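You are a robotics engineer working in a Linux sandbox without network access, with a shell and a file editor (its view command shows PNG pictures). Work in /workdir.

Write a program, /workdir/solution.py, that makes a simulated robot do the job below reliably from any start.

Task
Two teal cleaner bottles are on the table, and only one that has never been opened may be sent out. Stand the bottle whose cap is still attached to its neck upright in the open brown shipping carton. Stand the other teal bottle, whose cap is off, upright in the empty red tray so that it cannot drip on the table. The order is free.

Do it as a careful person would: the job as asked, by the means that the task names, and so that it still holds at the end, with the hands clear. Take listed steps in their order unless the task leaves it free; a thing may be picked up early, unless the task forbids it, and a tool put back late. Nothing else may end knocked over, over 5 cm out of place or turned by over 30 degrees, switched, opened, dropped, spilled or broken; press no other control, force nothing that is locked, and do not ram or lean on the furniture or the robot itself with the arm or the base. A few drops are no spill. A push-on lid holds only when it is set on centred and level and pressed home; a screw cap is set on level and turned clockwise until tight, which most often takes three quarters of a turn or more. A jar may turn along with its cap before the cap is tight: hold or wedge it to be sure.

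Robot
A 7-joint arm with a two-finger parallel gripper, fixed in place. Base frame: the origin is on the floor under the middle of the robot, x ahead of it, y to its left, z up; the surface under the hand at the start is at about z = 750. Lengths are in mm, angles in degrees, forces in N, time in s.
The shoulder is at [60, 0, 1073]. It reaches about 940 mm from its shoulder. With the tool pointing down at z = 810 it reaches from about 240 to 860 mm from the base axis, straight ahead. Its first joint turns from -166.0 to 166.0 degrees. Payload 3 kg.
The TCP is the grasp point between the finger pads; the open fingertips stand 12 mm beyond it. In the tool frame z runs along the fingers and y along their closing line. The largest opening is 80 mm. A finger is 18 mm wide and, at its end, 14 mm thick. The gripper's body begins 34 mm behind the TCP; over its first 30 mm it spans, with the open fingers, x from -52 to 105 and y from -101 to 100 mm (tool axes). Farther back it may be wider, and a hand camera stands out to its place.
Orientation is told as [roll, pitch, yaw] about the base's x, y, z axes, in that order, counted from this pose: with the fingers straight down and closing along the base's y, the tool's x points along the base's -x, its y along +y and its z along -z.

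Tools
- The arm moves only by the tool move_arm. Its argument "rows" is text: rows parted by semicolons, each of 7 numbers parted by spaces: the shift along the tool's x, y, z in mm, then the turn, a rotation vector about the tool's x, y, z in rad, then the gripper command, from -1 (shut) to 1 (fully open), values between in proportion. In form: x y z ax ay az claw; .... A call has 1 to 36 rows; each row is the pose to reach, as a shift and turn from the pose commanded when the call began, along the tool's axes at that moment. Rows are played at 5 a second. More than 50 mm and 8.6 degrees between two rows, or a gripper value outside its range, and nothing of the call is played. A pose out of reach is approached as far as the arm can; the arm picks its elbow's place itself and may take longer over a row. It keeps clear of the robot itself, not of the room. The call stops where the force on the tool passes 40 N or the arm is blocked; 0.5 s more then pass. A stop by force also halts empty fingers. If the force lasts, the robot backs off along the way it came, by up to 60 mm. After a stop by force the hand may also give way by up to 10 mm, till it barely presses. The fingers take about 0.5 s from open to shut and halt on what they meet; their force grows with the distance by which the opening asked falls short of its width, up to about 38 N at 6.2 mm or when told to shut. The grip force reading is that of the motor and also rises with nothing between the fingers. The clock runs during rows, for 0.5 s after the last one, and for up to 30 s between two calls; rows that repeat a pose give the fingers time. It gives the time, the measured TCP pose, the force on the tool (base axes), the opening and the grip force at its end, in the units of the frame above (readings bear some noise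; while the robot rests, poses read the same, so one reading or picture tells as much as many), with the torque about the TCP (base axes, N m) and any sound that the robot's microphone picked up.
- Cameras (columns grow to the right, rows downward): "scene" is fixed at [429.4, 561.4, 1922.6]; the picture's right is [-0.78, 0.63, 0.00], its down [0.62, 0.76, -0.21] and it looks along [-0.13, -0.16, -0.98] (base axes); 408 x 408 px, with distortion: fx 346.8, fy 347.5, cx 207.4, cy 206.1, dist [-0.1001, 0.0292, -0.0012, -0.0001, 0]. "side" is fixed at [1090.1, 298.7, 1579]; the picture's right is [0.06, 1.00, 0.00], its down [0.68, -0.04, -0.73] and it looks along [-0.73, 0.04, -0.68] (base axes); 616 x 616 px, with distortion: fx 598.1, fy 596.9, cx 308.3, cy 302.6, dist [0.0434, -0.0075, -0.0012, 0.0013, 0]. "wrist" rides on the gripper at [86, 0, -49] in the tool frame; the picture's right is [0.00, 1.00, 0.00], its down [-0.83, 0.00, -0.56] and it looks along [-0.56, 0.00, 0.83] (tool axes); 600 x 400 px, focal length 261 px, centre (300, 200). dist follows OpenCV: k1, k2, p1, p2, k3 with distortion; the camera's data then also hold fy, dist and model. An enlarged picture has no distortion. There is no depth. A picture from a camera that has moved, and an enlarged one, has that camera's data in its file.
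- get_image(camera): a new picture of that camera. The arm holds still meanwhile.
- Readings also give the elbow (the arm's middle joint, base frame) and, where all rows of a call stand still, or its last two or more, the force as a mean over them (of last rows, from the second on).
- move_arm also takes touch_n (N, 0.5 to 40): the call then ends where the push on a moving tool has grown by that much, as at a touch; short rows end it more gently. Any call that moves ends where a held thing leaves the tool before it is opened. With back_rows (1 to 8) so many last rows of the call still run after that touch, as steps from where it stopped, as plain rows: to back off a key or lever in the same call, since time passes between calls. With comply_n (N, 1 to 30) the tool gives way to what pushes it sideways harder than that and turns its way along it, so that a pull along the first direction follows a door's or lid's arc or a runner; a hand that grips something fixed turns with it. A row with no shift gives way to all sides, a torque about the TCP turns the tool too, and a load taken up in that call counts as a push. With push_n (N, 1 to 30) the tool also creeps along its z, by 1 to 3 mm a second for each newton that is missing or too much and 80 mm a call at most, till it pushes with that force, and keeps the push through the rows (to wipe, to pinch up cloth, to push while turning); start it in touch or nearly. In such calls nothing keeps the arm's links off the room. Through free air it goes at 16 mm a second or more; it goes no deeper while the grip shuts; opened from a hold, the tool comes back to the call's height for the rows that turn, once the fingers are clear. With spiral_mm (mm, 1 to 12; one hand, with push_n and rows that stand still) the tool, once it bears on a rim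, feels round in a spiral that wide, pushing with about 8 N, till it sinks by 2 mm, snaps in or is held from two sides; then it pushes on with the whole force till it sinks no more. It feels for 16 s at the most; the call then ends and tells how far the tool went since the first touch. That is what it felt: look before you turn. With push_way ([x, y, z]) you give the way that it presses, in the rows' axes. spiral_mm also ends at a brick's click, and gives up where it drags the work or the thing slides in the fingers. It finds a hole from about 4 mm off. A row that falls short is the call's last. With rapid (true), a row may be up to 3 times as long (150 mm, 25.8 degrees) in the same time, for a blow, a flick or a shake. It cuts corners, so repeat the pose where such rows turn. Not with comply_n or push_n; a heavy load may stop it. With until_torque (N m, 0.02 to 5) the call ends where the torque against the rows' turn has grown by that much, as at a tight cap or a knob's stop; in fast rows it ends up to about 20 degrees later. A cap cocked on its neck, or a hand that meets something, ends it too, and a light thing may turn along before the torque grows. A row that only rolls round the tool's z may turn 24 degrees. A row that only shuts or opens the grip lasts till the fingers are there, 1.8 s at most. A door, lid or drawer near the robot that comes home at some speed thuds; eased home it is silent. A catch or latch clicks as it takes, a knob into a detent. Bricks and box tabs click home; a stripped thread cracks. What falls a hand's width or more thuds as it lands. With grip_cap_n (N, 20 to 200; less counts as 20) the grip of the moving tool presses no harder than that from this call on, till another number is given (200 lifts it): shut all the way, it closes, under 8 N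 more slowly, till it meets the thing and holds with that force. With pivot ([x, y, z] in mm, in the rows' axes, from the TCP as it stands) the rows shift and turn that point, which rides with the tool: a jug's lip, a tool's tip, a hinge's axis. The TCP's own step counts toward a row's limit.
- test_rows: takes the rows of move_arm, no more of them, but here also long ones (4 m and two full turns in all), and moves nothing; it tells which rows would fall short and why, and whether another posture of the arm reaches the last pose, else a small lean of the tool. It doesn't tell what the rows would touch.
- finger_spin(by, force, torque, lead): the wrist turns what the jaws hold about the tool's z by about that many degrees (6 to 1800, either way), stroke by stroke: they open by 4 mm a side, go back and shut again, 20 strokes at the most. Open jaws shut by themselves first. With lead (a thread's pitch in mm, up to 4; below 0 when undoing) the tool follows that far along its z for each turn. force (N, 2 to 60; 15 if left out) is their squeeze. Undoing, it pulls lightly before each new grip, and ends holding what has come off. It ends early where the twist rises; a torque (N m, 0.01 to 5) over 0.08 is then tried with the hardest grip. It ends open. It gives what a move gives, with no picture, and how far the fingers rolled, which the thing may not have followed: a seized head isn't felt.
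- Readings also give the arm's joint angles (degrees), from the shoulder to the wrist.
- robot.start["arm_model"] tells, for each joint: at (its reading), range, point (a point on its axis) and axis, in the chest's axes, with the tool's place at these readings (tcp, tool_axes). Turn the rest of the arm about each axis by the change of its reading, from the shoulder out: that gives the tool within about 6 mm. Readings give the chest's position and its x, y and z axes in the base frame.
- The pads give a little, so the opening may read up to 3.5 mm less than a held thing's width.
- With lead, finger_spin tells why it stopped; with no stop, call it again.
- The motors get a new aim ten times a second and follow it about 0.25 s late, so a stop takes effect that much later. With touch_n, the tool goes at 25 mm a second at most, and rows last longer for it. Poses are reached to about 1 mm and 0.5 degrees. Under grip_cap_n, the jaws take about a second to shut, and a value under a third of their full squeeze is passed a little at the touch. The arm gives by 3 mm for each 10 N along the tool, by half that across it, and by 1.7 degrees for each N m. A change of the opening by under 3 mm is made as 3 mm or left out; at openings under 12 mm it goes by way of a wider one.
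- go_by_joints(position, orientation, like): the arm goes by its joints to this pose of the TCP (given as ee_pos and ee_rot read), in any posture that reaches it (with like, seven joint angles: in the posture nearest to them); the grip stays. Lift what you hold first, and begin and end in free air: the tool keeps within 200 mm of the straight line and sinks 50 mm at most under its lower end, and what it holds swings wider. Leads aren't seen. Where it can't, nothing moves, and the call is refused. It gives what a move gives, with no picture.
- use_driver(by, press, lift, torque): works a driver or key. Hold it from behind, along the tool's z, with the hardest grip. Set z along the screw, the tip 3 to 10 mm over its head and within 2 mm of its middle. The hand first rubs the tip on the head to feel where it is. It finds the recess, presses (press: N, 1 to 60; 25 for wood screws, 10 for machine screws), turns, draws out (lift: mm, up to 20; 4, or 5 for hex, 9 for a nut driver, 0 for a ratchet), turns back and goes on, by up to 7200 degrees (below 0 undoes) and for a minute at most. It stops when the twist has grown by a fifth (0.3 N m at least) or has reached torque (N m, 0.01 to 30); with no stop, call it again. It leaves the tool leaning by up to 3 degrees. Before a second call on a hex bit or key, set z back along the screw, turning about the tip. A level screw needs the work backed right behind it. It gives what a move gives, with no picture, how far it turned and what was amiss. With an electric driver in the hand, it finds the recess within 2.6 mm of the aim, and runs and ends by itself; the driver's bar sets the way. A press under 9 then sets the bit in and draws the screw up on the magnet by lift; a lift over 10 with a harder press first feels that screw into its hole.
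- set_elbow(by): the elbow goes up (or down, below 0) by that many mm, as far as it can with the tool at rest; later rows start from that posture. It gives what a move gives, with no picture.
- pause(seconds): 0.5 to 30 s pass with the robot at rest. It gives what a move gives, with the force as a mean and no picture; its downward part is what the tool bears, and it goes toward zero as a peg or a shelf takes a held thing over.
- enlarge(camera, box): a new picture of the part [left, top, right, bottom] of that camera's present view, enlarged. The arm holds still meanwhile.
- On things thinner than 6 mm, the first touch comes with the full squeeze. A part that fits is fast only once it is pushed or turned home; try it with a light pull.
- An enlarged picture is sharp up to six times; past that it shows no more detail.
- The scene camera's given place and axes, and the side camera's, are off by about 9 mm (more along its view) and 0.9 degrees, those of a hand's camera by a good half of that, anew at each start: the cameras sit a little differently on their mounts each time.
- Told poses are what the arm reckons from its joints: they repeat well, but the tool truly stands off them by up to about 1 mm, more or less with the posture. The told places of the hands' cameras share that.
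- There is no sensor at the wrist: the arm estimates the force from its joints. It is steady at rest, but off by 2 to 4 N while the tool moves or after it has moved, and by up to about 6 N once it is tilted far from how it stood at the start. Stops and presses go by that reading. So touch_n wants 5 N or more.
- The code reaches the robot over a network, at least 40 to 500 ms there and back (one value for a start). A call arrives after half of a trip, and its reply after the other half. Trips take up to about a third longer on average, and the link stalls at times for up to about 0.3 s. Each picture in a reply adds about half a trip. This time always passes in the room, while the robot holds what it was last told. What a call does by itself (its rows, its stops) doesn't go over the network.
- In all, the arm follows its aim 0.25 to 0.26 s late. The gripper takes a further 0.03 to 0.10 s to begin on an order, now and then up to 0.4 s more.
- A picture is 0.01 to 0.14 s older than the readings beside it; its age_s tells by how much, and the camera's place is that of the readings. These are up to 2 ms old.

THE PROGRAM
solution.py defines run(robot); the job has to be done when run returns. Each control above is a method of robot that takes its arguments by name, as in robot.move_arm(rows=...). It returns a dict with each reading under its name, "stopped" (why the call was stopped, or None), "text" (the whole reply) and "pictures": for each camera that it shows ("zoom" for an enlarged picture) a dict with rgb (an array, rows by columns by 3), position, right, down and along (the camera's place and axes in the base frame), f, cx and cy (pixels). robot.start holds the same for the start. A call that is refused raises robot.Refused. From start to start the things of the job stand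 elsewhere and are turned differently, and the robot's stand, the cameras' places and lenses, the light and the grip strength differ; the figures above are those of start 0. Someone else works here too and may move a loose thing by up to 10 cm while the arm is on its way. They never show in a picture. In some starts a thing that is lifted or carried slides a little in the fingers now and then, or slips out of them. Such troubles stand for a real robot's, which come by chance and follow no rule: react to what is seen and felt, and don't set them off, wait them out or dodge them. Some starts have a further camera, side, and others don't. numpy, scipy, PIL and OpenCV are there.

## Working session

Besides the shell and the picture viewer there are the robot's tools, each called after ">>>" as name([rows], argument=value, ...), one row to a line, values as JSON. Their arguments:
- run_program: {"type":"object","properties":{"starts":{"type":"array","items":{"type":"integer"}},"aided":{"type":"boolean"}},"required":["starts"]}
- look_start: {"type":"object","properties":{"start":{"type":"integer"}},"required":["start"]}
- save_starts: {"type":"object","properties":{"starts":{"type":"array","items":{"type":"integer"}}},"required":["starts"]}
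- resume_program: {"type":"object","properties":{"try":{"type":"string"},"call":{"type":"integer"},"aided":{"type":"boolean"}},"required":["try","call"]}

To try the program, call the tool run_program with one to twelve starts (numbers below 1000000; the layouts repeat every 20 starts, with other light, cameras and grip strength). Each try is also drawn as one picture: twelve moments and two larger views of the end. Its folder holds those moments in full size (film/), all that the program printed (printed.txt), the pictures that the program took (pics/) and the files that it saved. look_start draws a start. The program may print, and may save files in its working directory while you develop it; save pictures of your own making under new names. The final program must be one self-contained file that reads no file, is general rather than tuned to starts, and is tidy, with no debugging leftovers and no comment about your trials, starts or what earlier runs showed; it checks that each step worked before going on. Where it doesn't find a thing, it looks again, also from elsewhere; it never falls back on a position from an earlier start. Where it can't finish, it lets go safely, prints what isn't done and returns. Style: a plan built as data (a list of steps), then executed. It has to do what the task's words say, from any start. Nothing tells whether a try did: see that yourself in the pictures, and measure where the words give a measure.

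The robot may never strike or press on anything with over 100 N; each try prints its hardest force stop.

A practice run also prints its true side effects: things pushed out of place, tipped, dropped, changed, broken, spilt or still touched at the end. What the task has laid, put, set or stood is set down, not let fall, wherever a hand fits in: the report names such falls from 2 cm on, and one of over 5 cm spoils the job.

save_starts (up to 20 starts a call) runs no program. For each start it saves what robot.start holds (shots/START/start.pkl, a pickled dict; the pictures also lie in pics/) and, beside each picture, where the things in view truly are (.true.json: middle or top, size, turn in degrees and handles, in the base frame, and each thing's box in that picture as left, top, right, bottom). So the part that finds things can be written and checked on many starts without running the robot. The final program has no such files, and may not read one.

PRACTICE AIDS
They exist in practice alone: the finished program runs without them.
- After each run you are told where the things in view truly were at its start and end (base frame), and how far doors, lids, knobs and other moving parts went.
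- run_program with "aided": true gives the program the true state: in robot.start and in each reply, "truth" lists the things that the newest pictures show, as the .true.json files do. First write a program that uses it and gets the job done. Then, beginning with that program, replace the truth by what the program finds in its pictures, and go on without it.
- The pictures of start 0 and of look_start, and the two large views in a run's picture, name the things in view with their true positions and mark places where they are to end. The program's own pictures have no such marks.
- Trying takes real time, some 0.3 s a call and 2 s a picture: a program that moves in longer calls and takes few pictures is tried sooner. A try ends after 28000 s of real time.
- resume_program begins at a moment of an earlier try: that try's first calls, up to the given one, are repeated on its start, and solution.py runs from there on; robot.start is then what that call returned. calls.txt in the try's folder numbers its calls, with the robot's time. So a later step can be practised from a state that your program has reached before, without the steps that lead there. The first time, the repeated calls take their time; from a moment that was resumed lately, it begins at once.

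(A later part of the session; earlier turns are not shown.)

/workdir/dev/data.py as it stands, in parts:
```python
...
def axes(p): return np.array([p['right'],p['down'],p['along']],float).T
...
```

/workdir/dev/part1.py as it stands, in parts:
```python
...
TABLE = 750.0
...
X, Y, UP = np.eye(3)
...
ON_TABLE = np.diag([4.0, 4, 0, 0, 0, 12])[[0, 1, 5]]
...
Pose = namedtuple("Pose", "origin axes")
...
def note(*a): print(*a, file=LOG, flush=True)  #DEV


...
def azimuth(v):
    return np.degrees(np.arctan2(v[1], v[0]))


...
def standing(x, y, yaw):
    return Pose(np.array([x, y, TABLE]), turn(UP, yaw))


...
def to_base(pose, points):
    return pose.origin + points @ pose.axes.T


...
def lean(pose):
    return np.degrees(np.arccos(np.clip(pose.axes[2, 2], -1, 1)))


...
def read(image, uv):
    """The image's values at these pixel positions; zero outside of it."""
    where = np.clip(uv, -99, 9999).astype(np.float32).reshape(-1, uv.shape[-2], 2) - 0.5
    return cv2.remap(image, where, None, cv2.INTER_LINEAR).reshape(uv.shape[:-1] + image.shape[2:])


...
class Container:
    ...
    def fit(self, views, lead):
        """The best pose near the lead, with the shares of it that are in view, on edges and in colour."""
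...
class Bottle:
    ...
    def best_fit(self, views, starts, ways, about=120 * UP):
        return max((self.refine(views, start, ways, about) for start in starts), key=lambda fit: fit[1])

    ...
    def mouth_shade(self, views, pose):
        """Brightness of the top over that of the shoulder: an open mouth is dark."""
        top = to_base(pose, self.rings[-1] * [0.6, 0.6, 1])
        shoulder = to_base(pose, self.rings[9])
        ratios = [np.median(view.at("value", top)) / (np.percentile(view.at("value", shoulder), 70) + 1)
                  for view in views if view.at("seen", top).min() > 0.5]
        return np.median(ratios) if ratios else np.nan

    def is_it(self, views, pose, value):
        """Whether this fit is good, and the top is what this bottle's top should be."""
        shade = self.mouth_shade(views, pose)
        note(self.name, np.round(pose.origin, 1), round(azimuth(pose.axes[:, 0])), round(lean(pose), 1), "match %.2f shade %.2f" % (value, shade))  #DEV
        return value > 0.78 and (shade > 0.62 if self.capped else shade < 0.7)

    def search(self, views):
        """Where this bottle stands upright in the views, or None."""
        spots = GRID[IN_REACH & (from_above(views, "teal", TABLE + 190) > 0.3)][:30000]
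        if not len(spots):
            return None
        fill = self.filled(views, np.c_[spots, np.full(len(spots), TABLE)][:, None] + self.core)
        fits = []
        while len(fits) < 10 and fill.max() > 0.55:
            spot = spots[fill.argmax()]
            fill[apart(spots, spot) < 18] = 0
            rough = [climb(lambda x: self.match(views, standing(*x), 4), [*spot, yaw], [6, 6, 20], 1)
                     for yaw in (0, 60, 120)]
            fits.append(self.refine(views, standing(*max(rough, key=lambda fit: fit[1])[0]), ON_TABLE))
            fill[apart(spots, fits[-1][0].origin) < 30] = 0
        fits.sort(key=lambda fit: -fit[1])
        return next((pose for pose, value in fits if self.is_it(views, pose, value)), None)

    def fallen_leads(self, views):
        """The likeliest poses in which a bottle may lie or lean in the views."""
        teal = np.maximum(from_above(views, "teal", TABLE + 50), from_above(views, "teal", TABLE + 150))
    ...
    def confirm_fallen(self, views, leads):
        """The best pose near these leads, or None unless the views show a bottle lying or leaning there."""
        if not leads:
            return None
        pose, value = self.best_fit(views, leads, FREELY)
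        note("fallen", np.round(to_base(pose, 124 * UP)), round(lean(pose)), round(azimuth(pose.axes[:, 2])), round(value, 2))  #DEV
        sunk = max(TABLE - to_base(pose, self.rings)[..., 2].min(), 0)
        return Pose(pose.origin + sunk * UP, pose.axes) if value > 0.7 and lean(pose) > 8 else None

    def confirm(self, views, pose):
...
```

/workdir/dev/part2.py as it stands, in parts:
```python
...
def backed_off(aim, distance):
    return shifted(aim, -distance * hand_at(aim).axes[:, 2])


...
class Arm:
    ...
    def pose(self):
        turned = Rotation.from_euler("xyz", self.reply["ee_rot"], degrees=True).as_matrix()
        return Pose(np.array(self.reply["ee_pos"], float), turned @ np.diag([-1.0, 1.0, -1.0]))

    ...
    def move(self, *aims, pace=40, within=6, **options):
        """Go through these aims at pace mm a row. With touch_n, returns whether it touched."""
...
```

```bash
cd /workdir/dev; sed -n 1,420p part2.py
```

```text
# ---------------------------------------------------------------- the arm

GRIP = 235.0        # height on a bottle at which the pads hold it
CARRY = 74.0        # least height of a carried bottle's foot over the table
TWIST = -15.0       # the usual twist: the hand camera looks back from the far side
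HAND_BOXES = np.array([[(-11, 38, -34), (11, 70, 12)], [(-11, -70, -34), (11, -38, 12)],
                       [(-52, -101, -64), (105, 101, -34)], [(-60, -105, -210), (110, 105, -64)]])


def hand_at(aim):
    """The hand's pose for an aim: x, y, z, twist from the outward bearing, and forward tilt."""
    axes = turn(UP, bearing(aim) + aim[3]) @ turn(Y, -aim[4]) @ np.diag([1.0, -1.0, -1.0])
    return Pose(np.array(aim[:3], float), axes)


def shifted(aim, shift):
    return np.r_[aim[:3] + shift, aim[3:]]


def backed_off(aim, distance):
    return shifted(aim, -distance * hand_at(aim).axes[:, 2])


def stretch(aim):
    """The distance from the shoulder to the wrist."""
    hand = hand_at(aim)
    along = hand.axes[:, 2]
    arm = hand.origin - 207 * along - SHOULDER
    return np.linalg.norm(arm - 88 * unit(arm - (arm @ along) * along))


def hand_clearance(aim, points):
    """The least distance from the open hand to these points and to the table."""
    hand = hand_at(aim)
    middle, half = HAND_BOXES.mean(1), np.ptp(HAND_BOXES, axis=1) / 2
    lowest = (to_base(hand, middle)[:, 2] - half @ np.abs(hand.axes[2])).min()
    outside = (np.abs(to_local(hand, points)[:, None] - middle) - half).max(2)
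    return min(lowest - TABLE, outside.min(initial=999))


def drawn_in(aim):
    """The aim, moved towards the shoulder if it would overstretch the arm."""
    return np.r_[polar(radius(aim) - 1.3 * max(stretch(aim) - 690, 0), bearing(aim), aim[2]), aim[3:]]


def raising(bottle, pose, aim, last_twist):
    """Aims that roll a held bottle upright over the lowest point of its foot, then lift it over that point."""
    hinge, across = unit(np.cross(pose.axes[:, 2], UP)), hand_at(aim).axes[:, 1]
    edge = min(bottle.rings[0], key=lambda point: point @ pose.axes[2])
    pivot = to_base(pose, edge)
    spin = last_twist - aim[3] + wrapped(bearing(pivot) - bearing(aim))
    aims = []
    for share in np.linspace(0, 1, 9):
        axes = turn(UP, share ** 2 * spin) @ turn(hinge, share * lean(pose)) @ pose.axes
        point = pivot + axes @ (to_local(pose, aim[:3]) - edge)
        twist = aim[3] + share ** 2 * spin + wrapped(bearing(aim) - bearing(point))
        aims.append(np.r_[point, twist, aim[4] + share * lean(pose) * (hinge @ across)])
    return aims + [shifted(aims[-1], 10 * UP), shifted(aims[-1], 10 * UP + axes @ edge)]


class Arm:
    """The arm, its jaws and its camera."""

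    def __init__(self, robot):
        self.robot, self.reply = robot, robot.start
        self.opening = 80.0
        self.mount = np.zeros(4)

    @property
    def pose(self):
        turned = Rotation.from_euler("xyz", self.reply["ee_rot"], degrees=True).as_matrix()
        return Pose(np.array(self.reply["ee_pos"], float), turned @ np.diag([-1.0, 1.0, -1.0]))

    @property
    def aim(self):
        origin, axes = self.pose
        heading = azimuth(axes[:, 1]) + 90
        tilt = np.degrees(np.arctan2(axes[:, 2] @ turn(UP, heading)[:, 0], -axes[2, 2]))
        return np.r_[origin, (heading - bearing(origin) + 315) % 360 - 315, tilt]

    @property
    def holding(self):
        return self.opening == 0 and self.reply["width"] > 28

    def play(self, rows, **options):
        """Play rows of shift and turn with the jaws as they are set; returns why it stopped."""
        text = ";".join(" ".join(f"{v:.4f}" for v in (*row, self.opening / 40 - 1)) for row in rows)
        self.reply = self.robot.move_arm(rows=text, **options)
        l = self.reply; note("  ", l["time_s"], np.round(self.aim, 1).tolist(), "F", l["wrist_force"], "w", l["width"], len(rows), str(l["stopped"] or "")[:70], [x for x in l["text"].split("\n") if x.startswith("heard") or "short" in x] or "")  #DEV
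        return self.reply["stopped"]

    def set_jaws(self, opening, rows):
        self.opening = opening
        self.play(np.zeros((rows, 6)))

    def move(self, *aims, pace=40, within=6, **options):
        """Go through these aims at pace mm a row. With touch_n, returns whether it touched."""
        path = np.array([self.aim, *aims], float)
        steps = np.diff(path, axis=0)
        turns = np.hypot(np.diff([bearing(aim) + aim[3] for aim in path]), steps[:, 4])
        effort = np.r_[0, np.cumsum(np.maximum(np.linalg.norm(steps[:, :3], axis=1) / pace, turns / 6) + 1e-6)]
        marks = np.linspace(0, effort[-1], int(np.ceil(effort[-1])) + 1)[1:]
        poses = [hand_at([np.interp(mark, effort, column) for column in path.T]) for mark in [*marks, marks[-1]]]
        size, loaded = (26 if turns.sum() > 150 else 36), self.holding
        for first in range(0, len(poses), size):
            hand = self.pose
            stopped = self.play([np.r_[to_local(hand, origin), Rotation.from_matrix(hand.axes.T @ axes).as_rotvec()]
                                 for origin, axes in poses[first:first + size]], **options)
            if loaded and not self.holding:
                raise Setback("the bottle slipped out of the fingers")
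            if stopped and "touch_n" in options:
                return True
            if stopped:
                raise Setback(f"the arm stopped: {stopped}")
        if np.linalg.norm(self.pose.origin - path[-1, :3]) > within:
            raise Setback("the arm fell short of its aim")
        return False

    def view(self):
        return View(self.robot.get_image(camera="wrist")["pictures"]["wrist"], True, self.mount)

    def rise(self):
        """Bring the hand straight up, clear of the things on the table."""
        aim = self.aim
        tilt = np.clip(aim[4], -10, 30)
        if aim[2] < 1040:
            self.move(drawn_in(np.r_[aim[:2], 1050, aim[3], (aim[4] + tilt) / 2]), within=np.inf)
        if aim[2] < 1100:
            self.move(drawn_in(np.r_[polar(max(radius(aim), 420), bearing(aim), 1130), aim[3], tilt]), within=60)

    def look_from(self, aim):
        self.rise()
        self.move(aim, within=40)
        return self.view()

    def look_at(self, point):
        r = radius(point)
        tilt = 22 + 0.1 * np.clip(r - 680, 0, 200)
        return self.look_from(np.r_[polar(np.clip(r - 40, 380, 640), bearing(point), 1200), TWIST, tilt])


# ---------------------------------------------------------------- the way to carry a bottle

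class Terrain:
    """Heights of the known things, and what a fall would risk at each place."""

    FOOT = np.vstack([OPEN.rings[1, ::2, :2], OPEN.rings[1, ::9, :2] / 2])

    def __init__(self, points, bare, on_table):
        heights = np.zeros(GRID.shape[:2], np.float32)
        cells = np.clip(cell_of(points).astype(int), 0, np.array(heights.shape[::-1]) - 1)
        np.maximum.at(heights, (cells[:, 1], cells[:, 0]), points[:, 2] - TABLE)
        self.heights = cv2.dilate(heights, cv2.getStructuringElement(cv2.MORPH_ELLIPSE, (7, 7)))
        # The table surely spans the places where things stand, and runs on behind them.
        behind = on_table[:, :2] + 200 * unit(on_table[:, :2].mean(0) - SHOULDER[:2])
        outline = cv2.convexHull(cell_of(np.vstack([on_table[:, :2], behind])).astype(np.int32))
        table = cv2.fillConvexPoly(np.zeros(heights.shape, np.uint8), outline, 1) * IN_REACH
        inland = CELL * cv2.distanceTransform(table, cv2.DIST_L2, 3)
        self.risk = 4 + 5 * (1 - bare) + 3 * ramp(inland, 90, 20) + 100 * ramp(inland, 20, 0)

    def highest_under(self, spots, yaw):
        """The highest thing under a bottle at these spots that keeps this yaw to the bearing."""
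        heading = unit(spots - SHOULDER[:2]).view(complex) * np.exp(1j * np.radians(yaw))
        foot = spots.view(complex) + heading * (self.FOOT @ [1, 1j])
        cells = cell_of(np.stack([foot.real, foot.imag], -1))
        return read(self.heights, cells.reshape(len(spots), -1, 2)).reshape(foot.shape).max(-1)

    def route(self, start, goal, yaw):
        """Places for the bottle's foot from start to goal, low and over bare table where it can be.

        yaw is the bottle's yaw counted from the bearing.
        """
        start, goal = start[:2], goal[:2]
        choices = lattice(np.radians(np.arange(0, 360, 10)), np.arange(-160, 161, 40), np.arange(-160, 161, 40))
        gate = goal + min(200, 0.8 * apart(start, goal)) * np.c_[np.cos(choices[:, 0]), np.sin(choices[:, 0])]
        corners = np.stack(np.broadcast_arrays(start, (start + gate) / 2 + choices[:, 1:], gate, goal), 1)
        share = (np.arange(15)[:, None] + 0.5) / 15
        legs = np.diff(corners, axis=1)[:, :, None]
        spots = (corners[:, :-1, None] + share * legs).reshape(len(corners), -1, 2)
        under = self.highest_under(spots, yaw)
        risk = read(self.risk, cell_of(spots)) + 3 * (under > 20) + 0.04 * under + 30 * (under > 220)
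        best = corners[(risk * np.repeat(np.linalg.norm(legs, axis=3)[..., 0], 15, 1)).sum(1).argmin()]
        spots = np.vstack([start, along_lines([best], 6)[0], goal])
        gone = np.r_[0, np.cumsum(apart(spots[1:], spots[:-1]))]
        needed = np.maximum(self.highest_under(spots[None], yaw)[0] + 29, CARRY)
        heights = (needed - 1.5 * np.abs(gone[:, None] - gone)).max(1)
        return np.c_[spots, TABLE + heights]


# ---------------------------------------------------------------- the steps

def other_than(bottle):
    return OPEN if bottle is CAPPED else CAPPED


class Job:
    """What is known about the table, and the steps that a plan is made of."""

    def __init__(self, robot):
        self.robot, self.arm = robot, Arm(robot)
        self.known = {}
        self.bare = np.ones(GRID.shape[:2], np.float32)
        self.middle = self.arm.pose.origin
        self.swept = []         # the views of the last search
        self.held = None        # the bottle's pose in the hand's frame
        self.trail = []         # aims that led here from where the bottle was picked up

    def obstacles(self, bottle):
        return np.vstack([to_base(pose, thing.walls) for thing, pose in self.known.items() if thing is not bottle])

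    def route(self, bottle, pose, container):
        """Places for the foot of the bottle from this pose to the middle of the container."""
        points = self.obstacles(None)
        terrain = Terrain(self.obstacles(bottle), self.bare, points[points[:, 2] < TABLE + 15])
        return terrain.route(pose.origin, self.known[container].origin, azimuth(pose.axes[:, 0]) - bearing(pose.origin))

    def sweep(self, point, wide):
        """Views from several places around this point."""
        stations = [(520, 25, 34), (520, 0, 34), (520, -25, 34)]
        if wide:
            stations = [(470, -55, 38), (600, -18, 42), (600, 18, 42), (470, 55, 38), (400, 0, 20)]
        return [self.arm.look_from(np.r_[polar(r, bearing(point) + aside, 1250), TWIST, tilt])
                for r, aside, tilt in stations]

    def find(self, thing):
        """Look closely at the thing where it was last seen, and search wider until it is found."""
        for attempt in range(4):
            lead = self.known.pop(thing, None)
            if lead:
                views = [self.arm.look_at(to_base(lead, 120 * UP))]
                pose = self.spot(thing, views, lead)
                if pose and apart(pose.origin, lead.origin) < 50:
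                    return views
                if pose:
                    continue
            self.swept = self.sweep(lead.origin if lead else self.middle, wide=attempt % 2)
            lead = thing.search(self.swept)
            if lead:
                self.known[thing] = lead
            elif thing in DELIVERIES and self.spot_fallen(thing, self.swept):
                raise Fallen(f"the {thing.name} has fallen over")
        raise DeadEnd(f"the {thing.name} was not found")

    def spot_fallen(self, bottle, views, lead=None):
        """The bottle's pose in these views if it lies or leans, at the lead or anywhere; it is noted as known."""
        other = other_than(bottle)
        for view in views if other in self.known else ():
            view.hide(to_base(self.known[other], other.walls))
        pose = bottle.confirm_fallen(views, [lead] if lead else bottle.fallen_leads(views))
        if pose:
            self.known[bottle] = pose
        return pose

    def spot(self, thing, views, lead):
        """The thing's pose in these views, at the lead or around it; it is noted as known."""
        pose = thing.confirm(views, lead)
        if not pose:
            other = thing.search(views)
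            pose = other and apart(other.origin, lead.origin) < 250 and thing.confirm(views, other)
        if pose:
            self.known[thing] = pose
        return pose

    def survey(self):
        """Look over the table, measure the hand camera's mount and note where the things are."""
        fixed = [View(picture, False) for name, picture in self.robot.start["pictures"].items() if name != "wrist"]
        if fixed:
            teal = blur(from_above(fixed, "teal", TABLE + 150), 4) * IN_REACH
            if teal.max() > 0.2:
                self.middle = GRID[teal > 0.5 * teal.max()].mean(0)
        for wide in (False, True):
            views = self.sweep(self.middle, wide)
            mount, contrast = measure_mount(views, self.arm.pose)
            note("mount", mount, contrast)  #DEV
            if contrast > 0.4:
                break
        else:
            raise Setback("the finger pads were not seen")
        self.arm.mount = mount
        for view in views:
            view.remount(mount)
        self.bare = blur(ramp(from_above(views, "bare", TABLE) + from_above(views, "teal", TABLE), 0, 0.7), 6)
        for thing in (CAPPED, OPEN, CARTON, TRAY):
            lead = thing.search(views)
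            if lead:
                self.known[thing] = lead

    def locate(self, bottle, container):
        """Look at the container, then at the bottle and its neighbour."""
        self.find(container)
        views = self.find(bottle)
        other = other_than(bottle)
        if other in self.known and apart(self.known[other].origin, self.known[bottle].origin) < 250:
            self.spot(other, views, self.known[other])

    def choose_grip(self, bottle, container):
        """The least tilt that reaches the whole way, and a twist that keeps the hand off the rest."""
        pose, points = self.known[bottle], self.obstacles(bottle)
        way = self.route(bottle, pose, container)
        tilt = next((tilt for tilt in range(0, 45, 5)
                     if max(stretch(np.r_[foot + GRIP * UP, TWIST, tilt]) for foot in way[::4]) < 680), 45)
        aims = [np.r_[pose.origin + GRIP * UP, TWIST + more, tilt] for more in (0, 15, -20, -40, -60, -80)]
        return max(aims, key=lambda aim: min(hand_clearance(aim, points), 8))

    def grasp(self, bottle, container):
        """Centre the hand over the bottle by sight, go down and take it by its neck."""
        aim = self.choose_grip(bottle, container)
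        for _ in range(4):
            self.arm.move(backed_off(aim, 65))
            pose = self.spot(bottle, [self.arm.view()], self.known[bottle])
            if not pose or apart(pose.origin, aim) > 30:
                raise Setback(f"the {bottle.name} is no longer where it was")
            off, aim[:2] = apart(pose.origin, aim), pose.origin[:2]
            if off < 6:
                break
        self.arm.move(backed_off(aim, 50), aim, pace=15, within=4)
        self.close_on(bottle, pose)

    def close_on(self, bottle, pose):
        self.arm.set_jaws(0, 4)
        if abs(self.arm.reply["width"] - bottle.neck_width) > 3.5:
            raise Setback(f"the fingers did not close on the neck of the {bottle.name}")
        self.note_held(pose)
        self.trail = [self.arm.aim]

    def note_held(self, pose):
        hand = self.arm.pose
        self.held = Pose(to_local(hand, pose.origin), hand.axes.T @ pose.axes)

    def held_pose(self):
        hand = self.arm.pose
        return Pose(to_base(hand, self.held.origin), hand.axes @ self.held.axes)

    def aim_for(self, foot, twist, tilt):
        """The aim that brings the held bottle's foot to this place."""
        aim = np.r_[foot, twist, tilt]
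        for _ in range(3):
            aim[:3] = foot - hand_at(aim).axes @ self.held.origin
        return aim

    def carry_towards(self, bottle, container, stop_short):
        """Carry the bottle along a fresh route until it is this far from the container's middle."""
        way, goal = self.route(bottle, self.held_pose(), container), self.known[container].origin
        twist, tilt = self.arm.aim[3:]
        way = way[:np.flatnonzero(apart(way, goal) >= stop_short).max(initial=0) + 1]
        aims = [self.aim_for(foot, twist, tilt) for foot in way]
        self.trail += aims
        self.arm.move(*aims, pace=20, within=10)

    def glance(self, bottle, container):
        """With the bottle in hand, see how it hangs and whether the container is still in its place."""
        view, lead, held = self.arm.view(), self.known[container], self.held_pose()
        starts = [Pose(held.origin - slide * UP, held.axes) for slide in (0, 11, 22)]
        pose, value = bottle.best_fit([view], starts, FREELY / 2, about=GRIP * UP)
        note("held", np.round(pose.origin - held.origin, 1), round(lean(pose), 1), round(value, 2))  #DEV
        if value > 0.5 and lean(pose) > 9:
            raise Setback(f"the {bottle.name} hangs askew")
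        if value > 0.85 and held.origin[2] - pose.origin[2] > 13 and apart(held.origin, lead.origin) > 15:
            raise Setback(f"the {bottle.name} has slid in the fingers")
        view.hide(to_base(pose, bottle.walls))
        fit = container.fit([view], lead)
        in_place = fit.on_edges > container.least_on_edges and apart(fit.pose.origin, lead.origin) < 15
        if fit.in_view > 0.25 and not in_place and not self.spot(container, [view], lead):
            raise Setback(f"the {container.name} is no longer where it was")

    def lift(self, bottle, container):
        """Lift the bottle gently and straight up, and see that it has come along."""
        self.trail.append(shifted(self.trail[0], CARRY * UP))
        self.arm.move(self.trail[-1], pace=8)
        self.glance(bottle, container)

    def carry(self, bottle, container):
        """Carry the bottle up to the container and then over its middle, with a look at each place."""
        def way_left():
            return apart(self.held_pose().origin, self.known[container].origin)

        if way_left() > 280:
            self.carry_towards(bottle, container, 215)
            self.glance(bottle, container)
        for _ in range(3):
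            self.carry_towards(bottle, container, 0)
            self.glance(bottle, container)
            if way_left() < 15:
                return
        raise Setback(f"the {bottle.name} does not come over the {container.name}")

    def lower(self, bottle, floor):
        """Lower the held bottle until it is felt to stand on this floor; it may have slid down in the fingers."""
        def height():
            return self.held_pose().origin[2] - floor

        if height() > 40:
            self.arm.move(shifted(self.arm.aim, (35 - height()) * UP), pace=15, within=10)
        before = np.inf
        for push in (8, 10, 12, 14):
            touched = self.arm.move(shifted(self.arm.aim, -(height() + 12) * UP), pace=3, within=20, touch_n=push)
            if touched and (height() < 4 or before - 3 < height() < 32):
                return
            before = height()
        raise Setback(f"the {bottle.name} does not come to stand")

    def set_down(self, bottle, container):
        self.lower(bottle, TABLE + 3)

    def let_go(self, bottle, container=None):
        """Open in two stages and draw back, once the bottle is seen to be free of both fingers."""
        arm = self.arm
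        held = self.held_pose()
        pose = self.known[bottle] = standing(*held.origin[:2], azimuth(held.axes[:, 0]))
        for _ in range(4):
            arm.set_jaws(bottle.neck_width + 6, 4)
            arm.set_jaws(80, 2)
            views, across = [arm.view()], arm.pose.axes[:, 1]
            starts = [Pose(pose.origin + aside * across, pose.axes) for aside in (0, -20, 20)]
            fit, value = bottle.best_fit(views, starts, ON_TABLE)
            note("let go", np.round(to_local(arm.pose, to_base(fit, GRIP * UP)), 1), round(value, 2))  #DEV
            if value < 0.6 or abs(to_local(arm.pose, to_base(fit, GRIP * UP))[1]) < 14:
                break
```

```bash
cd /workdir/dev; sed -n 420,569p part2.py; cat build.sh; cat /workdir/runs/053_start5/log.txt | cut -c1-200 | head -120
```

```text
                break
            self.rock_free(bottle)
        self.held = None
        arm.move(backed_off(arm.aim, 70), pace=15, within=30)

    def rock_free(self, bottle):
        """A cap clings to a pad: hold the bottle down and rock the hand with the jaws close around it."""
        arm, aim = self.arm, self.arm.aim
        arm.set_jaws(bottle.neck_width + 10, 3)
        swing = 0.12 * np.sin(np.linspace(0, 2 * np.pi, 17))
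        arm.play(np.outer(np.r_[np.zeros(5), swing], [0, 0, 0, 1, 0, 0]), push_n=15, push_way=list(-arm.pose.axes[2]))
        arm.move(shifted(arm.aim, 6 * UP), within=15)
        arm.move(np.r_[aim[:2], arm.aim[2], aim[3:]], within=15)

    def confirm(self, bottle, container):
        """See that the bottle stands upright inside the container."""
        [view] = self.find(bottle)
        pose = self.known[bottle]
        free = bottle.refine([view], pose, FREELY)[0]
        view.hide(to_base(pose, bottle.walls))
        if not self.spot(container, [view], self.known.get(container, pose)):
            self.find(container)
        room = container.room(self.known[container], to_base(pose, bottle.rings[0]))
        note("confirm lean %.1f room %.1f" % (lean(free), room), np.round(free.origin))  #DEV
        if lean(free) > 8 or room < -8:
            raise Setback(f"the {bottle.name} does not stand in the {container.name}")

    def choose_raising(self, bottle, pose):
        """Aims from a grip on a fallen bottle's neck to its hanging upright that keep the hand off the rest."""
        neck, others = to_base(pose, (GRIP - 3) * UP) + 2 * UP, self.obstacles(bottle)
        points = np.vstack([others, to_base(pose, bottle.rings[:10].reshape(-1, 3))])
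        twists = (azimuth(pose.axes[:, 2]) - bearing(neck) + [280, 100]) % 360 - 280
        choices = lattice(twists[twists < 15], np.arange(-40, 41, 5), [-35, -90, -145, -215])

        def merit(way):
            down = [backed_off(way[0], distance) for distance in (200, 150, 100, 50, 0)]
            room = min([hand_clearance(aim, points) for aim in down]
                       + [hand_clearance(aim, others) for aim in [*way[2::2], backed_off(way[-1], 70)]])
            too_far = max(map(stretch, down[1:] + way[2::2])) - 700
            awkward = abs(way[0][4]) / 20 + max(abs(way[-1][4]) - 75, 0) / 8 + abs(way[-1][3] - way[0][3]) / 60
            return min(room, 0) - max(too_far, 0) / 2 - awkward

        way = max((raising(bottle, pose, np.r_[neck, choice[:2]], choice[2]) for choice in choices), key=merit)
        note("fallen grip", np.round(way[0]), round(merit(way), 1), round(stretch(way[0])), np.round(way[-1]))  #DEV
        if merit(way) < -16:
            raise DeadEnd(f"the neck of the fallen {bottle.name} cannot be reached")
        return way

    def grasp_fallen(self, bottle, container):
        """Come down on the neck of a fallen bottle, looking on the way, and take it."""
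        arm, pose, views = self.arm, self.known[bottle], list(self.swept)
        way = self.choose_raising(bottle, pose)
        arm.move(drawn_in(np.r_[way[0][:2], 1100, way[0][3], 0]), within=40)
        for distance in (180, 70):
            arm.move(drawn_in(backed_off(way[0], distance)), within=30)
            views.append(arm.view())
            pose = self.spot_fallen(bottle, views, pose)
            if not pose:
                raise Setback(f"the fallen {bottle.name} is no longer where it was")
            way = self.choose_raising(bottle, pose)
        # The jaws open only just over the neck, so that they part it from what stands beside it.
        for opening, distance in ((15, bottle.neck_width / 2 + 11), (bottle.neck_width + 16, 0)):
            arm.set_jaws(opening, 3)
            arm.move(backed_off(way[0], distance), pace=5, touch_n=15)
        self.close_on(bottle, pose)
        self.trail = way

    def stand_up(self, bottle, container):
        """Raise the held bottle along the chosen way and set it down."""
        self.arm.move(*self.trail[1:], pace=12, within=12)
        self.lower(bottle, TABLE)

    def make_safe(self, bottle):
        """After a setback: take a held bottle back, set it down and clear the hand."""
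        arm = self.arm
        if self.held and arm.holding:
            here = np.argmin([np.linalg.norm(aim[:3] - arm.pose.origin) for aim in self.trail])
            for action in (lambda: arm.move(*self.trail[max(here, 1):0:-1], pace=20, within=30),
                           lambda: self.lower(bottle, TABLE)):
                try:
                    action()
                except Setback:
                    continue
        if self.held and arm.holding:
            self.let_go(bottle)
        elif arm.opening < 80:
            if self.held:
                self.known[bottle] = self.held_pose()
            self.held = None
            arm.set_jaws(min(arm.reply["width"] + 16, 80), 6)
            arm.move(backed_off(arm.aim, 60), pace=15, within=60)
            arm.set_jaws(80, 2)


# ---------------------------------------------------------------- the plan

DELIVERIES = {CAPPED: CARTON, OPEN: TRAY}
MOST_SETBACKS = 12

Step = namedtuple("Step", "action things")


def delivery(bottle):
    actions = (Job.locate, Job.grasp, Job.lift, Job.carry, Job.set_down, Job.let_go, Job.confirm)
    return [Step(action, (bottle, DELIVERIES[bottle])) for action in actions]


def righting(bottle):
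    return [Step(action, (bottle, DELIVERIES[bottle])) for action in (Job.grasp_fallen, Job.stand_up, Job.let_go)]


def build_plan():
    return [Step(Job.survey, ()), *delivery(CAPPED), *delivery(OPEN), Step(Job.confirm, (CAPPED, CARTON))]


def run(robot):
    job, plan = Job(robot), build_plan()
    setbacks, undone = [], []
    while plan:
        step = plan.pop(0)
        note("==", step.action.__name__, [t.name for t in step.things])  #DEV
        try:
            step.action(job, *step.things)
        except (Setback, robot.Refused) as trouble:
            print(f"{step.action.__name__}: {trouble}")
            note("!!", trouble)  #DEV
            if not step.things:
                undone = list(DELIVERIES)
                break
            bottle = step.things[0]
            try:
                job.make_safe(bottle)
            except (Setback, robot.Refused) as further:
                print(f"make_safe: {further}")
            while plan and plan[0].things == step.things:
                plan.pop(0)
            setbacks += [bottle] * (4 if isinstance(trouble, DeadEnd) else 1)
            if setbacks.count(bottle) >= MOST_SETBACKS:
                undone.append(bottle)
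                plan = [later for later in plan if later.things != step.things]
            elif isinstance(trouble, DeadEnd):
                plan = plan + delivery(bottle)
            elif isinstance(trouble, Fallen):
                plan = righting(bottle) + delivery(bottle) + plan
            else:
                plan = delivery(bottle) + plan
    for bottle in undone:
        print(f"Not done: the {bottle.name} does not stand in the {DELIVERIES[bottle].name}.")
    if not undone:
        print("Both bottles stand where they belong.")
#!/bin/bash
cd /workdir/dev
if [ "$1" = final ]; then cat part1.py part2.py | grep -v '#DEV' > ../solution.py; else cat part1.py part2.py $1 > ../solution.py; fi
cat part1.py part2.py > sol.py
python3 -c "import ast;ast.parse(open('../solution.py').read())"
== survey []
   131.6 [506.2, 339.4, 1050.4, -15.0, -0.1] F [0.4, 1.3, -1.5] w 79.9 2  
   132.9 [506.5, 337.7, 1130.2, -14.8, 0.1] F [-0.1, 0.5, -0.9] w 79.9 3  
   135.4 [303.3, 460.6, 1250.2, -15.3, 34.0] F [1.7, 1.9, -1.1] w 79.9 9  
   137.8 [475.1, 314.3, 1250.2, -15.0, 33.9] F [0.4, 1.6, -1.1] w 79.9 7  
   140.2 [569.1, 110.1, 1250.9, -14.7, 34.1] F [-0.1, 2.0, -1.9] w 79.9 7  
mount [ 5.25   -6.75   -1.5    -0.4875] 0.9648295
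capped bottle [540.8  17.6 750. ] -75 0.0 match 2.23 shade nan
capped bottle [544.4  54.  750. ] 73 0.0 match 0.75 shade 0.53
capped bottle [538.4 313.6 750. ] 174 0.0 match 0.34 shade 0.72
open bottle [538.8  15.6 750. ] 96 0.0 match 1.48 shade nan
open bottle [542.   49.6 750. ] 74 0.0 match 0.78 shade 0.40
== locate ['capped bottle', 'brown carton']
   146.6 [525.4, -206.3, 1199.7, -14.8, 22.1] F [1.4, 1.5, -1.1] w 79.9 10  
brown carton [ 566. -218.   58.] [0.99 0.61 0.97]
   151.4 [306.1, 461.6, 1250.5, -15.1, 34.1] F [0.7, 2.5, -0.8] w 79.9 19  
   153.8 [474.5, 313.2, 1250.4, -14.6, 34.1] F [-0.1, 2.6, -0.7] w 79.9 7  
   156.3 [568.0, 109.3, 1251.1, -15.3, 34.0] F [0.8, 2.8, -0.7] w 79.9 7  
capped bottle [540.8  18.  750. ] -75 0.0 match 2.27 shade nan
capped bottle [544.8  53.6 750. ] 68 0.0 match 0.78 shade 0.58
capped bottle [538.  313.2 750. ] 54 0.0 match 0.31 shade 0.64
fallen [522. -37. 892.] 30 72 1.21
!! the capped bottle has fallen over
== grasp_fallen ['capped bottle', 'brown carton']
fallen grip [ 539.   14.  988. -110.    0.] -0.4 410 [ 510.  -74. 1015.  -86.  -30.]
   163.5 [538.3, 14.9, 1099.6, -109.8, 0.3] F [1.4, 1.1, -1.7] w 79.9 20  
   164.8 [538.3, 13.9, 1168.2, -109.7, -0.3] F [0.6, 0.4, -0.2] w 79.9 3  
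fallen [522. -39. 890.] 30 72 1.18
fallen grip [ 538.   13.  986. -110.    0.] -0.4 409 [ 510.  -76. 1013.  -86.  -30.]
   167.0 [538.8, 12.3, 1055.9, -109.4, -0.0] F [-0.1, 0.3, -0.5] w 79.9 4  
fallen [521. -37. 892.] 30 72 0.86
fallen grip [ 537.   14.  987. -110.    0.] -0.4 408 [ 509.  -74. 1014.  -86.  -30.]
   169.4 [538.8, 12.3, 1056.0, -109.5, -0.0] F [-0.1, 0.3, -0.5] w 15.1 3  
   171.9 [537.7, 14.5, 1016.7, -109.7, -0.0] F [0.8, 1.0, 1.5] w 15.1 9  
   173.4 [537.7, 14.4, 1016.8, -109.7, -0.0] F [0.7, 1.0, 1.5] w 54.0 3  
   175.6 [537.4, 14.3, 987.6, -109.7, -0.0] F [1.1, 0.7, 0.3] w 54.0 7  
   177.3 [537.1, 14.2, 987.7, -109.7, -0.1] F [2.4, 1.0, 0.1] w 38.9 4  
== stand_up ['capped bottle', 'brown carton']
   181.0 [508.6, -73.6, 1013.4, -86.7, -29.7] F [0.6, 0.0, -3.6] w 38.9 15  
   185.0 [508.9, -74.1, 973.9, -86.6, -29.7] F [0.9, 1.9, -1.3] w 38.9 15 stopped in row 15: the force on the tool changed by as much as was ask 
== let_go ['capped bottle', 'brown carton']
   186.7 [509.0, -74.0, 973.9, -86.6, -29.7] F [0.4, 1.6, 0.8] w 43.9 4  ['heard: thud']
   188.0 [509.0, -74.0, 973.9, -86.6, -29.7] F [0.4, 1.7, 0.8] w 79.9 2  
let go [ -1.8  10.1 -11.7] 0.05
   190.3 [505.1, -108.8, 1034.7, -86.4, -29.9] F [0.8, 1.9, -0.8] w 79.9 6  
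== locate ['capped bottle', 'brown carton']
   191.6 [505.6, -109.5, 1049.7, -86.4, -20.0] F [0.9, 0.9, -1.2] w 79.9 3  
   193.1 [504.2, -108.5, 1129.6, -86.6, -10.1] F [0.9, 1.4, -1.1] w 79.9 4  
   196.4 [530.0, -201.8, 1200.1, -15.0, 22.1] F [1.0, 1.6, -1.8] w 79.9 13  
brown carton [ 560. -206.   58.] [0.98 0.18 0.9 ]
brown carton [ 552. -230.   67.] [1.   0.51 0.97]
   199.7 [470.3, -68.3, 1200.5, -15.0, 22.0] F [1.2, 0.4, 0.4] w 79.9 5  
capped bottle [510.  -65.3 750. ] -84 0.0 match 0.50 shade 1.01
capped bottle [564.4 -34.8 750. ] 62 0.0 match 0.51 shade 0.95
capped bottle [540.4 139.6 750. ] 118 0.0 match 0.36 shade 0.73
capped bottle [576.  -70.8 750. ] -54 0.0 match 0.33 shade 1.12
capped bottle [608.4  95.2 750. ] -149 0.0 match 0.23 shade 0.70
   202.4 [561.0, 141.0, 1249.2, -14.9, 33.8] F [-1.3, 2.2, -1.5] w 79.9 7  
   204.8 [572.9, -85.3, 1249.5, -15.0, 34.0] F [0.7, 2.1, -2.0] w 79.9 7  
   207.3 [488.7, -294.2, 1250.6, -15.0, 33.9] F [1.5, 2.1, -2.6] w 79.9 7  
capped bottle [557.2 231.6 750. ] 119 0.0 match 0.80 shade 0.83
   211.7 [520.9, 214.8, 1197.5, -14.9, 21.9] F [-0.2, 1.8, -0.5] w 79.9 14  
capped bottle [564.8 254.4 750. ] 148 0.0 match 0.47 shade 1.00
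capped bottle [564.8 254.4 750. ] 147 0.0 match 0.47 shade 0.99
capped bottle [576.8 269.2 750. ] 158 0.0 match 0.44 shade 0.73
capped bottle [627.2 212.4 750. ] -10 0.0 match 0.42 shade 0.84
capped bottle [554.8 261.2 750. ] 77 0.0 match 0.39 shade 0.88
capped bottle [591.2  68.4 750. ] 61 0.0 match 0.37 shade 0.90
   215.5 [466.0, -235.3, 1250.0, -14.8, 38.0] F [0.7, 2.6, -3.4] w 79.9 13  
   218.9 [656.8, 72.9, 1250.5, -15.5, 42.0] F [1.3, 1.8, -2.0] w 79.9 11  
   222.3 [497.0, 407.9, 1249.3, -14.7, 42.3] F [1.2, 1.8, -1.0] w 79.9 11  
   225.3 [141.7, 462.8, 1252.4, -14.9, 37.8] F [1.2, 1.1, -0.8] w 79.9 10  
   228.7 [422.9, 167.8, 1250.4, -14.9, 19.9] F [0.5, 1.6, -0.3] w 79.9 12  
capped bottle [537.2 248.8 750. ] -5 0.0 match 0.44 shade 0.83
capped bottle [591.6 203.2 750. ] -9 0.0 match 0.43 shade 0.80
capped bottle [537.2 249.2 750. ] 33 0.0 match 0.40 shade 0.89
fallen [562.  38. 790.] 92 -64 1.82
!! the capped bottle has fallen over
== grasp_fallen ['capped bottle', 'brown carton']
fallen grip [609. -59. 788. -58. -10.] -17.4 490 [ 499.  148. 1008.  -38.   82.]
!! the neck of the fallen capped bottle cannot be reached
== locate ['open bottle', 'red tray']
   236.5 [453.3, 505.1, 1200.3, -15.0, 29.3] F [1.2, 1.0, -1.1] w 79.9 10  
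red tray [524. 596.  93.] [1.   0.57 0.98]
   240.8 [502.0, 46.4, 1199.1, -15.2, 22.1] F [1.3, 3.6, -1.5] w 79.9 13  
open bottle [545.2  54.8 750. ] 115 0.0 match 0.24 shade 1.01
open bottle [562.4  12.  750. ] 149 0.0 match 0.59 shade 0.84
open bottle [583.2  -2.8 750. ] 139 0.0 match 0.58 shade 0.98
open bottle [620.4 153.6 750. ] 50 0.0 match 0.48 shade 0.85
open bottle [610.4 163.2 750. ] 34 0.0 match 0.47 shade 0.85
open bottle [558.  215.2 750. ] 166 0.0 match 0.44 shade 0.69
open bottle [538.4 186.  750. ] -72 0.0 match 0.43 shade 0.77
   243.5 [506.3, 267.0, 1250.4, -14.8, 33.9] F [0.0, 2.5, -1.9] w 79.9 7  
   245.9 [576.6, 52.8, 1250.5, -15.1, 34.0] F [1.6, 3.2, -0.2] w 79.9 7  
   248.3 [551.1, -170.7, 1250.1, -14.8, 34.0] F [1.2, 1.9, -1.4] w 79.9 7  
open bottle [541.2 291.2 750. ] 65 0.0 match 0.61 shade 0.78
open bottle [552.8 306.8 750. ] -138 0.0 match 0.60 shade 0.71
open bottle [577.2  12.8 750. ] 26 0.0 match 0.51 shade 0.90
open bottle [643.2 168.  750. ] 18 0.0 match 0.43 shade 0.90
open bottle [626. 226. 750.] 102 0.0 match 0.37 shade 0.78
fallen [612. 243. 783.] 90 -40 1.52
!! the open bottle has fallen over
== grasp_fallen ['open bottle', 'red tray']
fallen grip [695. 173. 784. -55. -15.] -1.0 608 [506. 311. 996. -38.  75.]
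   255.1 [696.2, 172.2, 1101.4, -55.5, 0.1] F [2.3, 2.8, 0.2] w 79.9 12  
   256.9 [730.7, 143.1, 958.4, -55.0, -15.1] F [1.1, 0.9, 0.2] w 79.9 5  
fallen [613. 243. 782.] 90 -40 1.5
fallen grip [695. 174. 784. -55. -15.] -1.0 608 [506. 312. 995. -38.  75.]
   259.4 [708.8, 161.5, 851.4, -55.6, -14.9] F [0.7, 0.2, -0.4] w 79.9 4  
fallen [613. 243. 781.] 90 -40 1.44
fallen grip [695. 174. 783. -55. -15.] -1.0 608 [506. 312. 995. -38.  75.]
   262.1 [709.0, 161.5, 851.7, -55.6, -14.9] F [0.8, 0.3, -0.5] w 14.9 3  
   264.8 [701.2, 168.7, 810.2, -55.3, -14.9] F [1.6, 2.0, -1.0] w 14.9 10  
   266.2 [701.4, 169.5, 810.2, -55.4, -14.9] F [0.7, 0.5, -0.5] w 49.9 3  
   268.4 [694.8, 173.0, 783.0, -55.3, -14.9] F [0.0, 1.1, 0.4] w 49.9 7  
   270.1 [694.8, 172.9, 783.2, -55.2, -14.9] F [-0.2, 0.6, 0.5] w 34.6 4  
== stand_up ['open bottle', 'red tray']
   278.9 [506.7, 312.0, 995.9, -37.8, 74.6] F [-0.6, 3.1, -3.1] w 34.3 36  
   279.8 [505.9, 312.0, 994.2, -38.5, 75.2] F [-0.9, 3.9, -3.9] w 34.3 1  
   281.9 [506.6, 312.3, 982.9, -38.4, 75.4] F [0.3, 3.5, -1.9] w 34.3 10 stopped in row 7: the force on the tool changed by as much as was aske 
```

```bash
cd /workdir/dev; python3 - <<'E'
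s=open('part1.py').read()
s=s.replace('''        fits.sort(key=lambda fit: -fit[1])
        return next((pose for pose, value in fits if self.is_it(views, pose, value)), None)
''','''        fits.sort(key=lambda fit: -fit[1])
        sure = [pose for pose, value in fits if self.is_it(views, pose, value)]
        top_unseen = [pose for pose, value in fits if value > 1 and np.isnan(self.mouth_shade(views, pose))]
        return next(iter(sure + top_unseen), None)
''')
s=s.replace('''        """Where this bottle stands upright in the views, or None."""''','''        """Where this bottle most likely stands upright in the views, or None."""''')
s=s.replace('''        sunk = max(TABLE - to_base(pose, self.rings)[..., 2].min(), 0)
        return Pose(pose.origin + sunk * UP, pose.axes) if value > 0.7 and lean(pose) > 8 else None
''','''        upright = [standing(*to_base(pose, z * UP)[:2], azimuth(pose.axes[:, 0])) for z in (120, 220)]
        note("  upright", round(self.best_fit(views, upright, ON_TABLE)[1], 2))  #DEV
        if lean(pose) < 8 or value < max(0.7, self.best_fit(views, upright, ON_TABLE)[1]):
            return None
        return Pose(pose.origin + max(TABLE - to_base(pose, self.rings)[..., 2].min(), 0) * UP, pose.axes)
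''')
open('part1.py','w').write(s)
s=open('part2.py').read()
s=s.replace("arm.move(backed_off(way[0], distance), pace=5, touch_n=15)","arm.move(backed_off(way[0], distance), pace=3, touch_n=13)")
open('part2.py','w').write(s)
E
./build.sh
```

```text
(no output)
```

>>> resume_program(try="runs/029_start5", call=86)

```text
start 5: the program ran to its end; ended at 281 s after 80 calls; force stops 0; side effects: none; picture: runs/056_start5/film.png
truly, at the start (base frame, mm): cleaner bottle middle [541.0, 20.0, 874.0], turned -78.0 degrees; shipping carton top [567.0, -218.0, 752.0], turned 58.0 degrees; cleaner bottle middle [508.0, 332.0, 874.0], turned -134.0 degrees; outgoing post tray top [521.0, 597.0, 752.0], turned -87.0 degrees
truly, at the end (base frame, mm): cleaner bottle middle [566.0, -216.0, 877.0], turned -103.0 degrees; shipping carton top [567.0, -218.0, 752.0], turned 58.0 degrees; cleaner bottle middle [523.0, 595.0, 878.0], turned -74.0 degrees; outgoing post tray top [521.0, 597.0, 752.0], turned -87.0 degrees; lid middle [566.0, -216.0, 993.0], turned -103.0 degrees; shipping carton back flap middle [476.0, -162.0, 891.0], turned to 115.0 degrees (shut 0.0, open 130.0); shipping carton front flap middle [658.0, -275.0, 891.0], turned to 115.0 degrees (shut 0.0, open 130.0); shipping carton middle [567.0, -218.0, 800.0], turned 58.0 degrees
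truly, parts that move: shipping carton back flap turns from 0 (shut) to 130 (open) degrees: 115 at the start, 115 to 115 on the way, 115 at the end; shipping carton front flap turns from 0 (shut) to 130 (open) degrees: 115 at the start, 115 to 115 on the way, 115 at the end; adding machine zero key slides from 0 (shut) to 3 (open) mm: -0 at the start, -0 to -0 on the way, -0 at the end; adding machine total key slides from 0 (shut) to 3 (open) mm: -0 at the start, -0 to -0 on the way, -0 at the end; adding machine one key slides from 0 (shut) to 3 (open) mm: -0 at the start, -0 to -0 on the way, -0 at the end; heavy stapler lever turns from 0 (shut) to 32 (open) degrees: -0 at the start, -0 to -0 on the way, -0 at the end; postal scale tare key slides from 0 (shut) to 3 (open) mm: -0 at the start, -0 to -0 on the way, -0 at the end
locate: the open bottle has fallen over
Both bottles stand where they belong.
```

>>> resume_program(try="runs/013_start19", call=39)

```text
start 19: the program ran to its end; ended at 281 s after 106 calls; force stops 0; side effects: floor cleaner tipped; floor cleaner on the floor; floor cleaner/cap on the floor; floor cleaner was dropped, not set down; picture: runs/057_start19/film.png
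truly, at the start (base frame, mm): cleaner bottle middle [374.0, 431.0, 874.0], turned 165.0 degrees; shipping carton top [614.0, 193.0, 752.0], turned -31.0 degrees; cleaner bottle middle [405.0, 542.0, 874.0], turned -51.0 degrees; outgoing post tray top [34.0, 766.0, 752.0], turned -118.0 degrees; lid middle [374.0, 431.0, 989.0], turned 165.0 degrees; shipping carton back flap middle [669.0, 285.0, 891.0], turned to 115.0 degrees (shut 0.0, open 130.0); shipping carton front flap middle [560.0, 101.0, 891.0], turned to 115.0 degrees (shut 0.0, open 130.0); shipping carton middle [614.0, 193.0, 800.0], turned -31.0 degrees; paper roll middle [474.0, 622.0, 778.0], turned -135.0 degrees
truly, at the end (base frame, mm): cleaner bottle middle [-347.0, 224.0, 31.0], turned 103.0 degrees; shipping carton top [614.0, 193.0, 752.0], turned -31.0 degrees; cleaner bottle middle [36.0, 767.0, 878.0], turned -19.0 degrees; outgoing post tray top [34.0, 766.0, 752.0], turned -118.0 degrees
truly, parts that move: shipping carton back flap turns from 0 (shut) to 130 (open) degrees: 115 at the start, 115 to 115 on the way, 115 at the end; shipping carton front flap turns from 0 (shut) to 130 (open) degrees: 115 at the start, 115 to 115 on the way, 115 at the end; heavy stapler lever turns from 0 (shut) to 32 (open) degrees: -0 at the start, -0 to -0 on the way, -0 at the end; postal scale tare key slides from 0 (shut) to 3 (open) mm: -0 at the start, -0 to -0 on the way, -0 at the end; postal scale power key slides from 0 (shut) to 3 (open) mm: -0 at the start, -0 to -0 on the way, -0 at the end
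locate: the capped bottle has fallen over
grasp_fallen: the fallen capped bottle is no longer where it was
locate: the arm fell short of its aim
locate: the capped bottle has fallen over
grasp_fallen: the fallen capped bottle is no longer where it was
locate: the arm fell short of its aim
locate: the capped bottle has fallen over
grasp_fallen: the fallen capped bottle is no longer where it was
locate: the arm fell short of its aim
locate: the capped bottle has fallen over
grasp_fallen: the fallen capped bottle is no longer where it was
locate: the arm fell short of its aim
Not done: the capped bottle does not stand in the brown carton.
```

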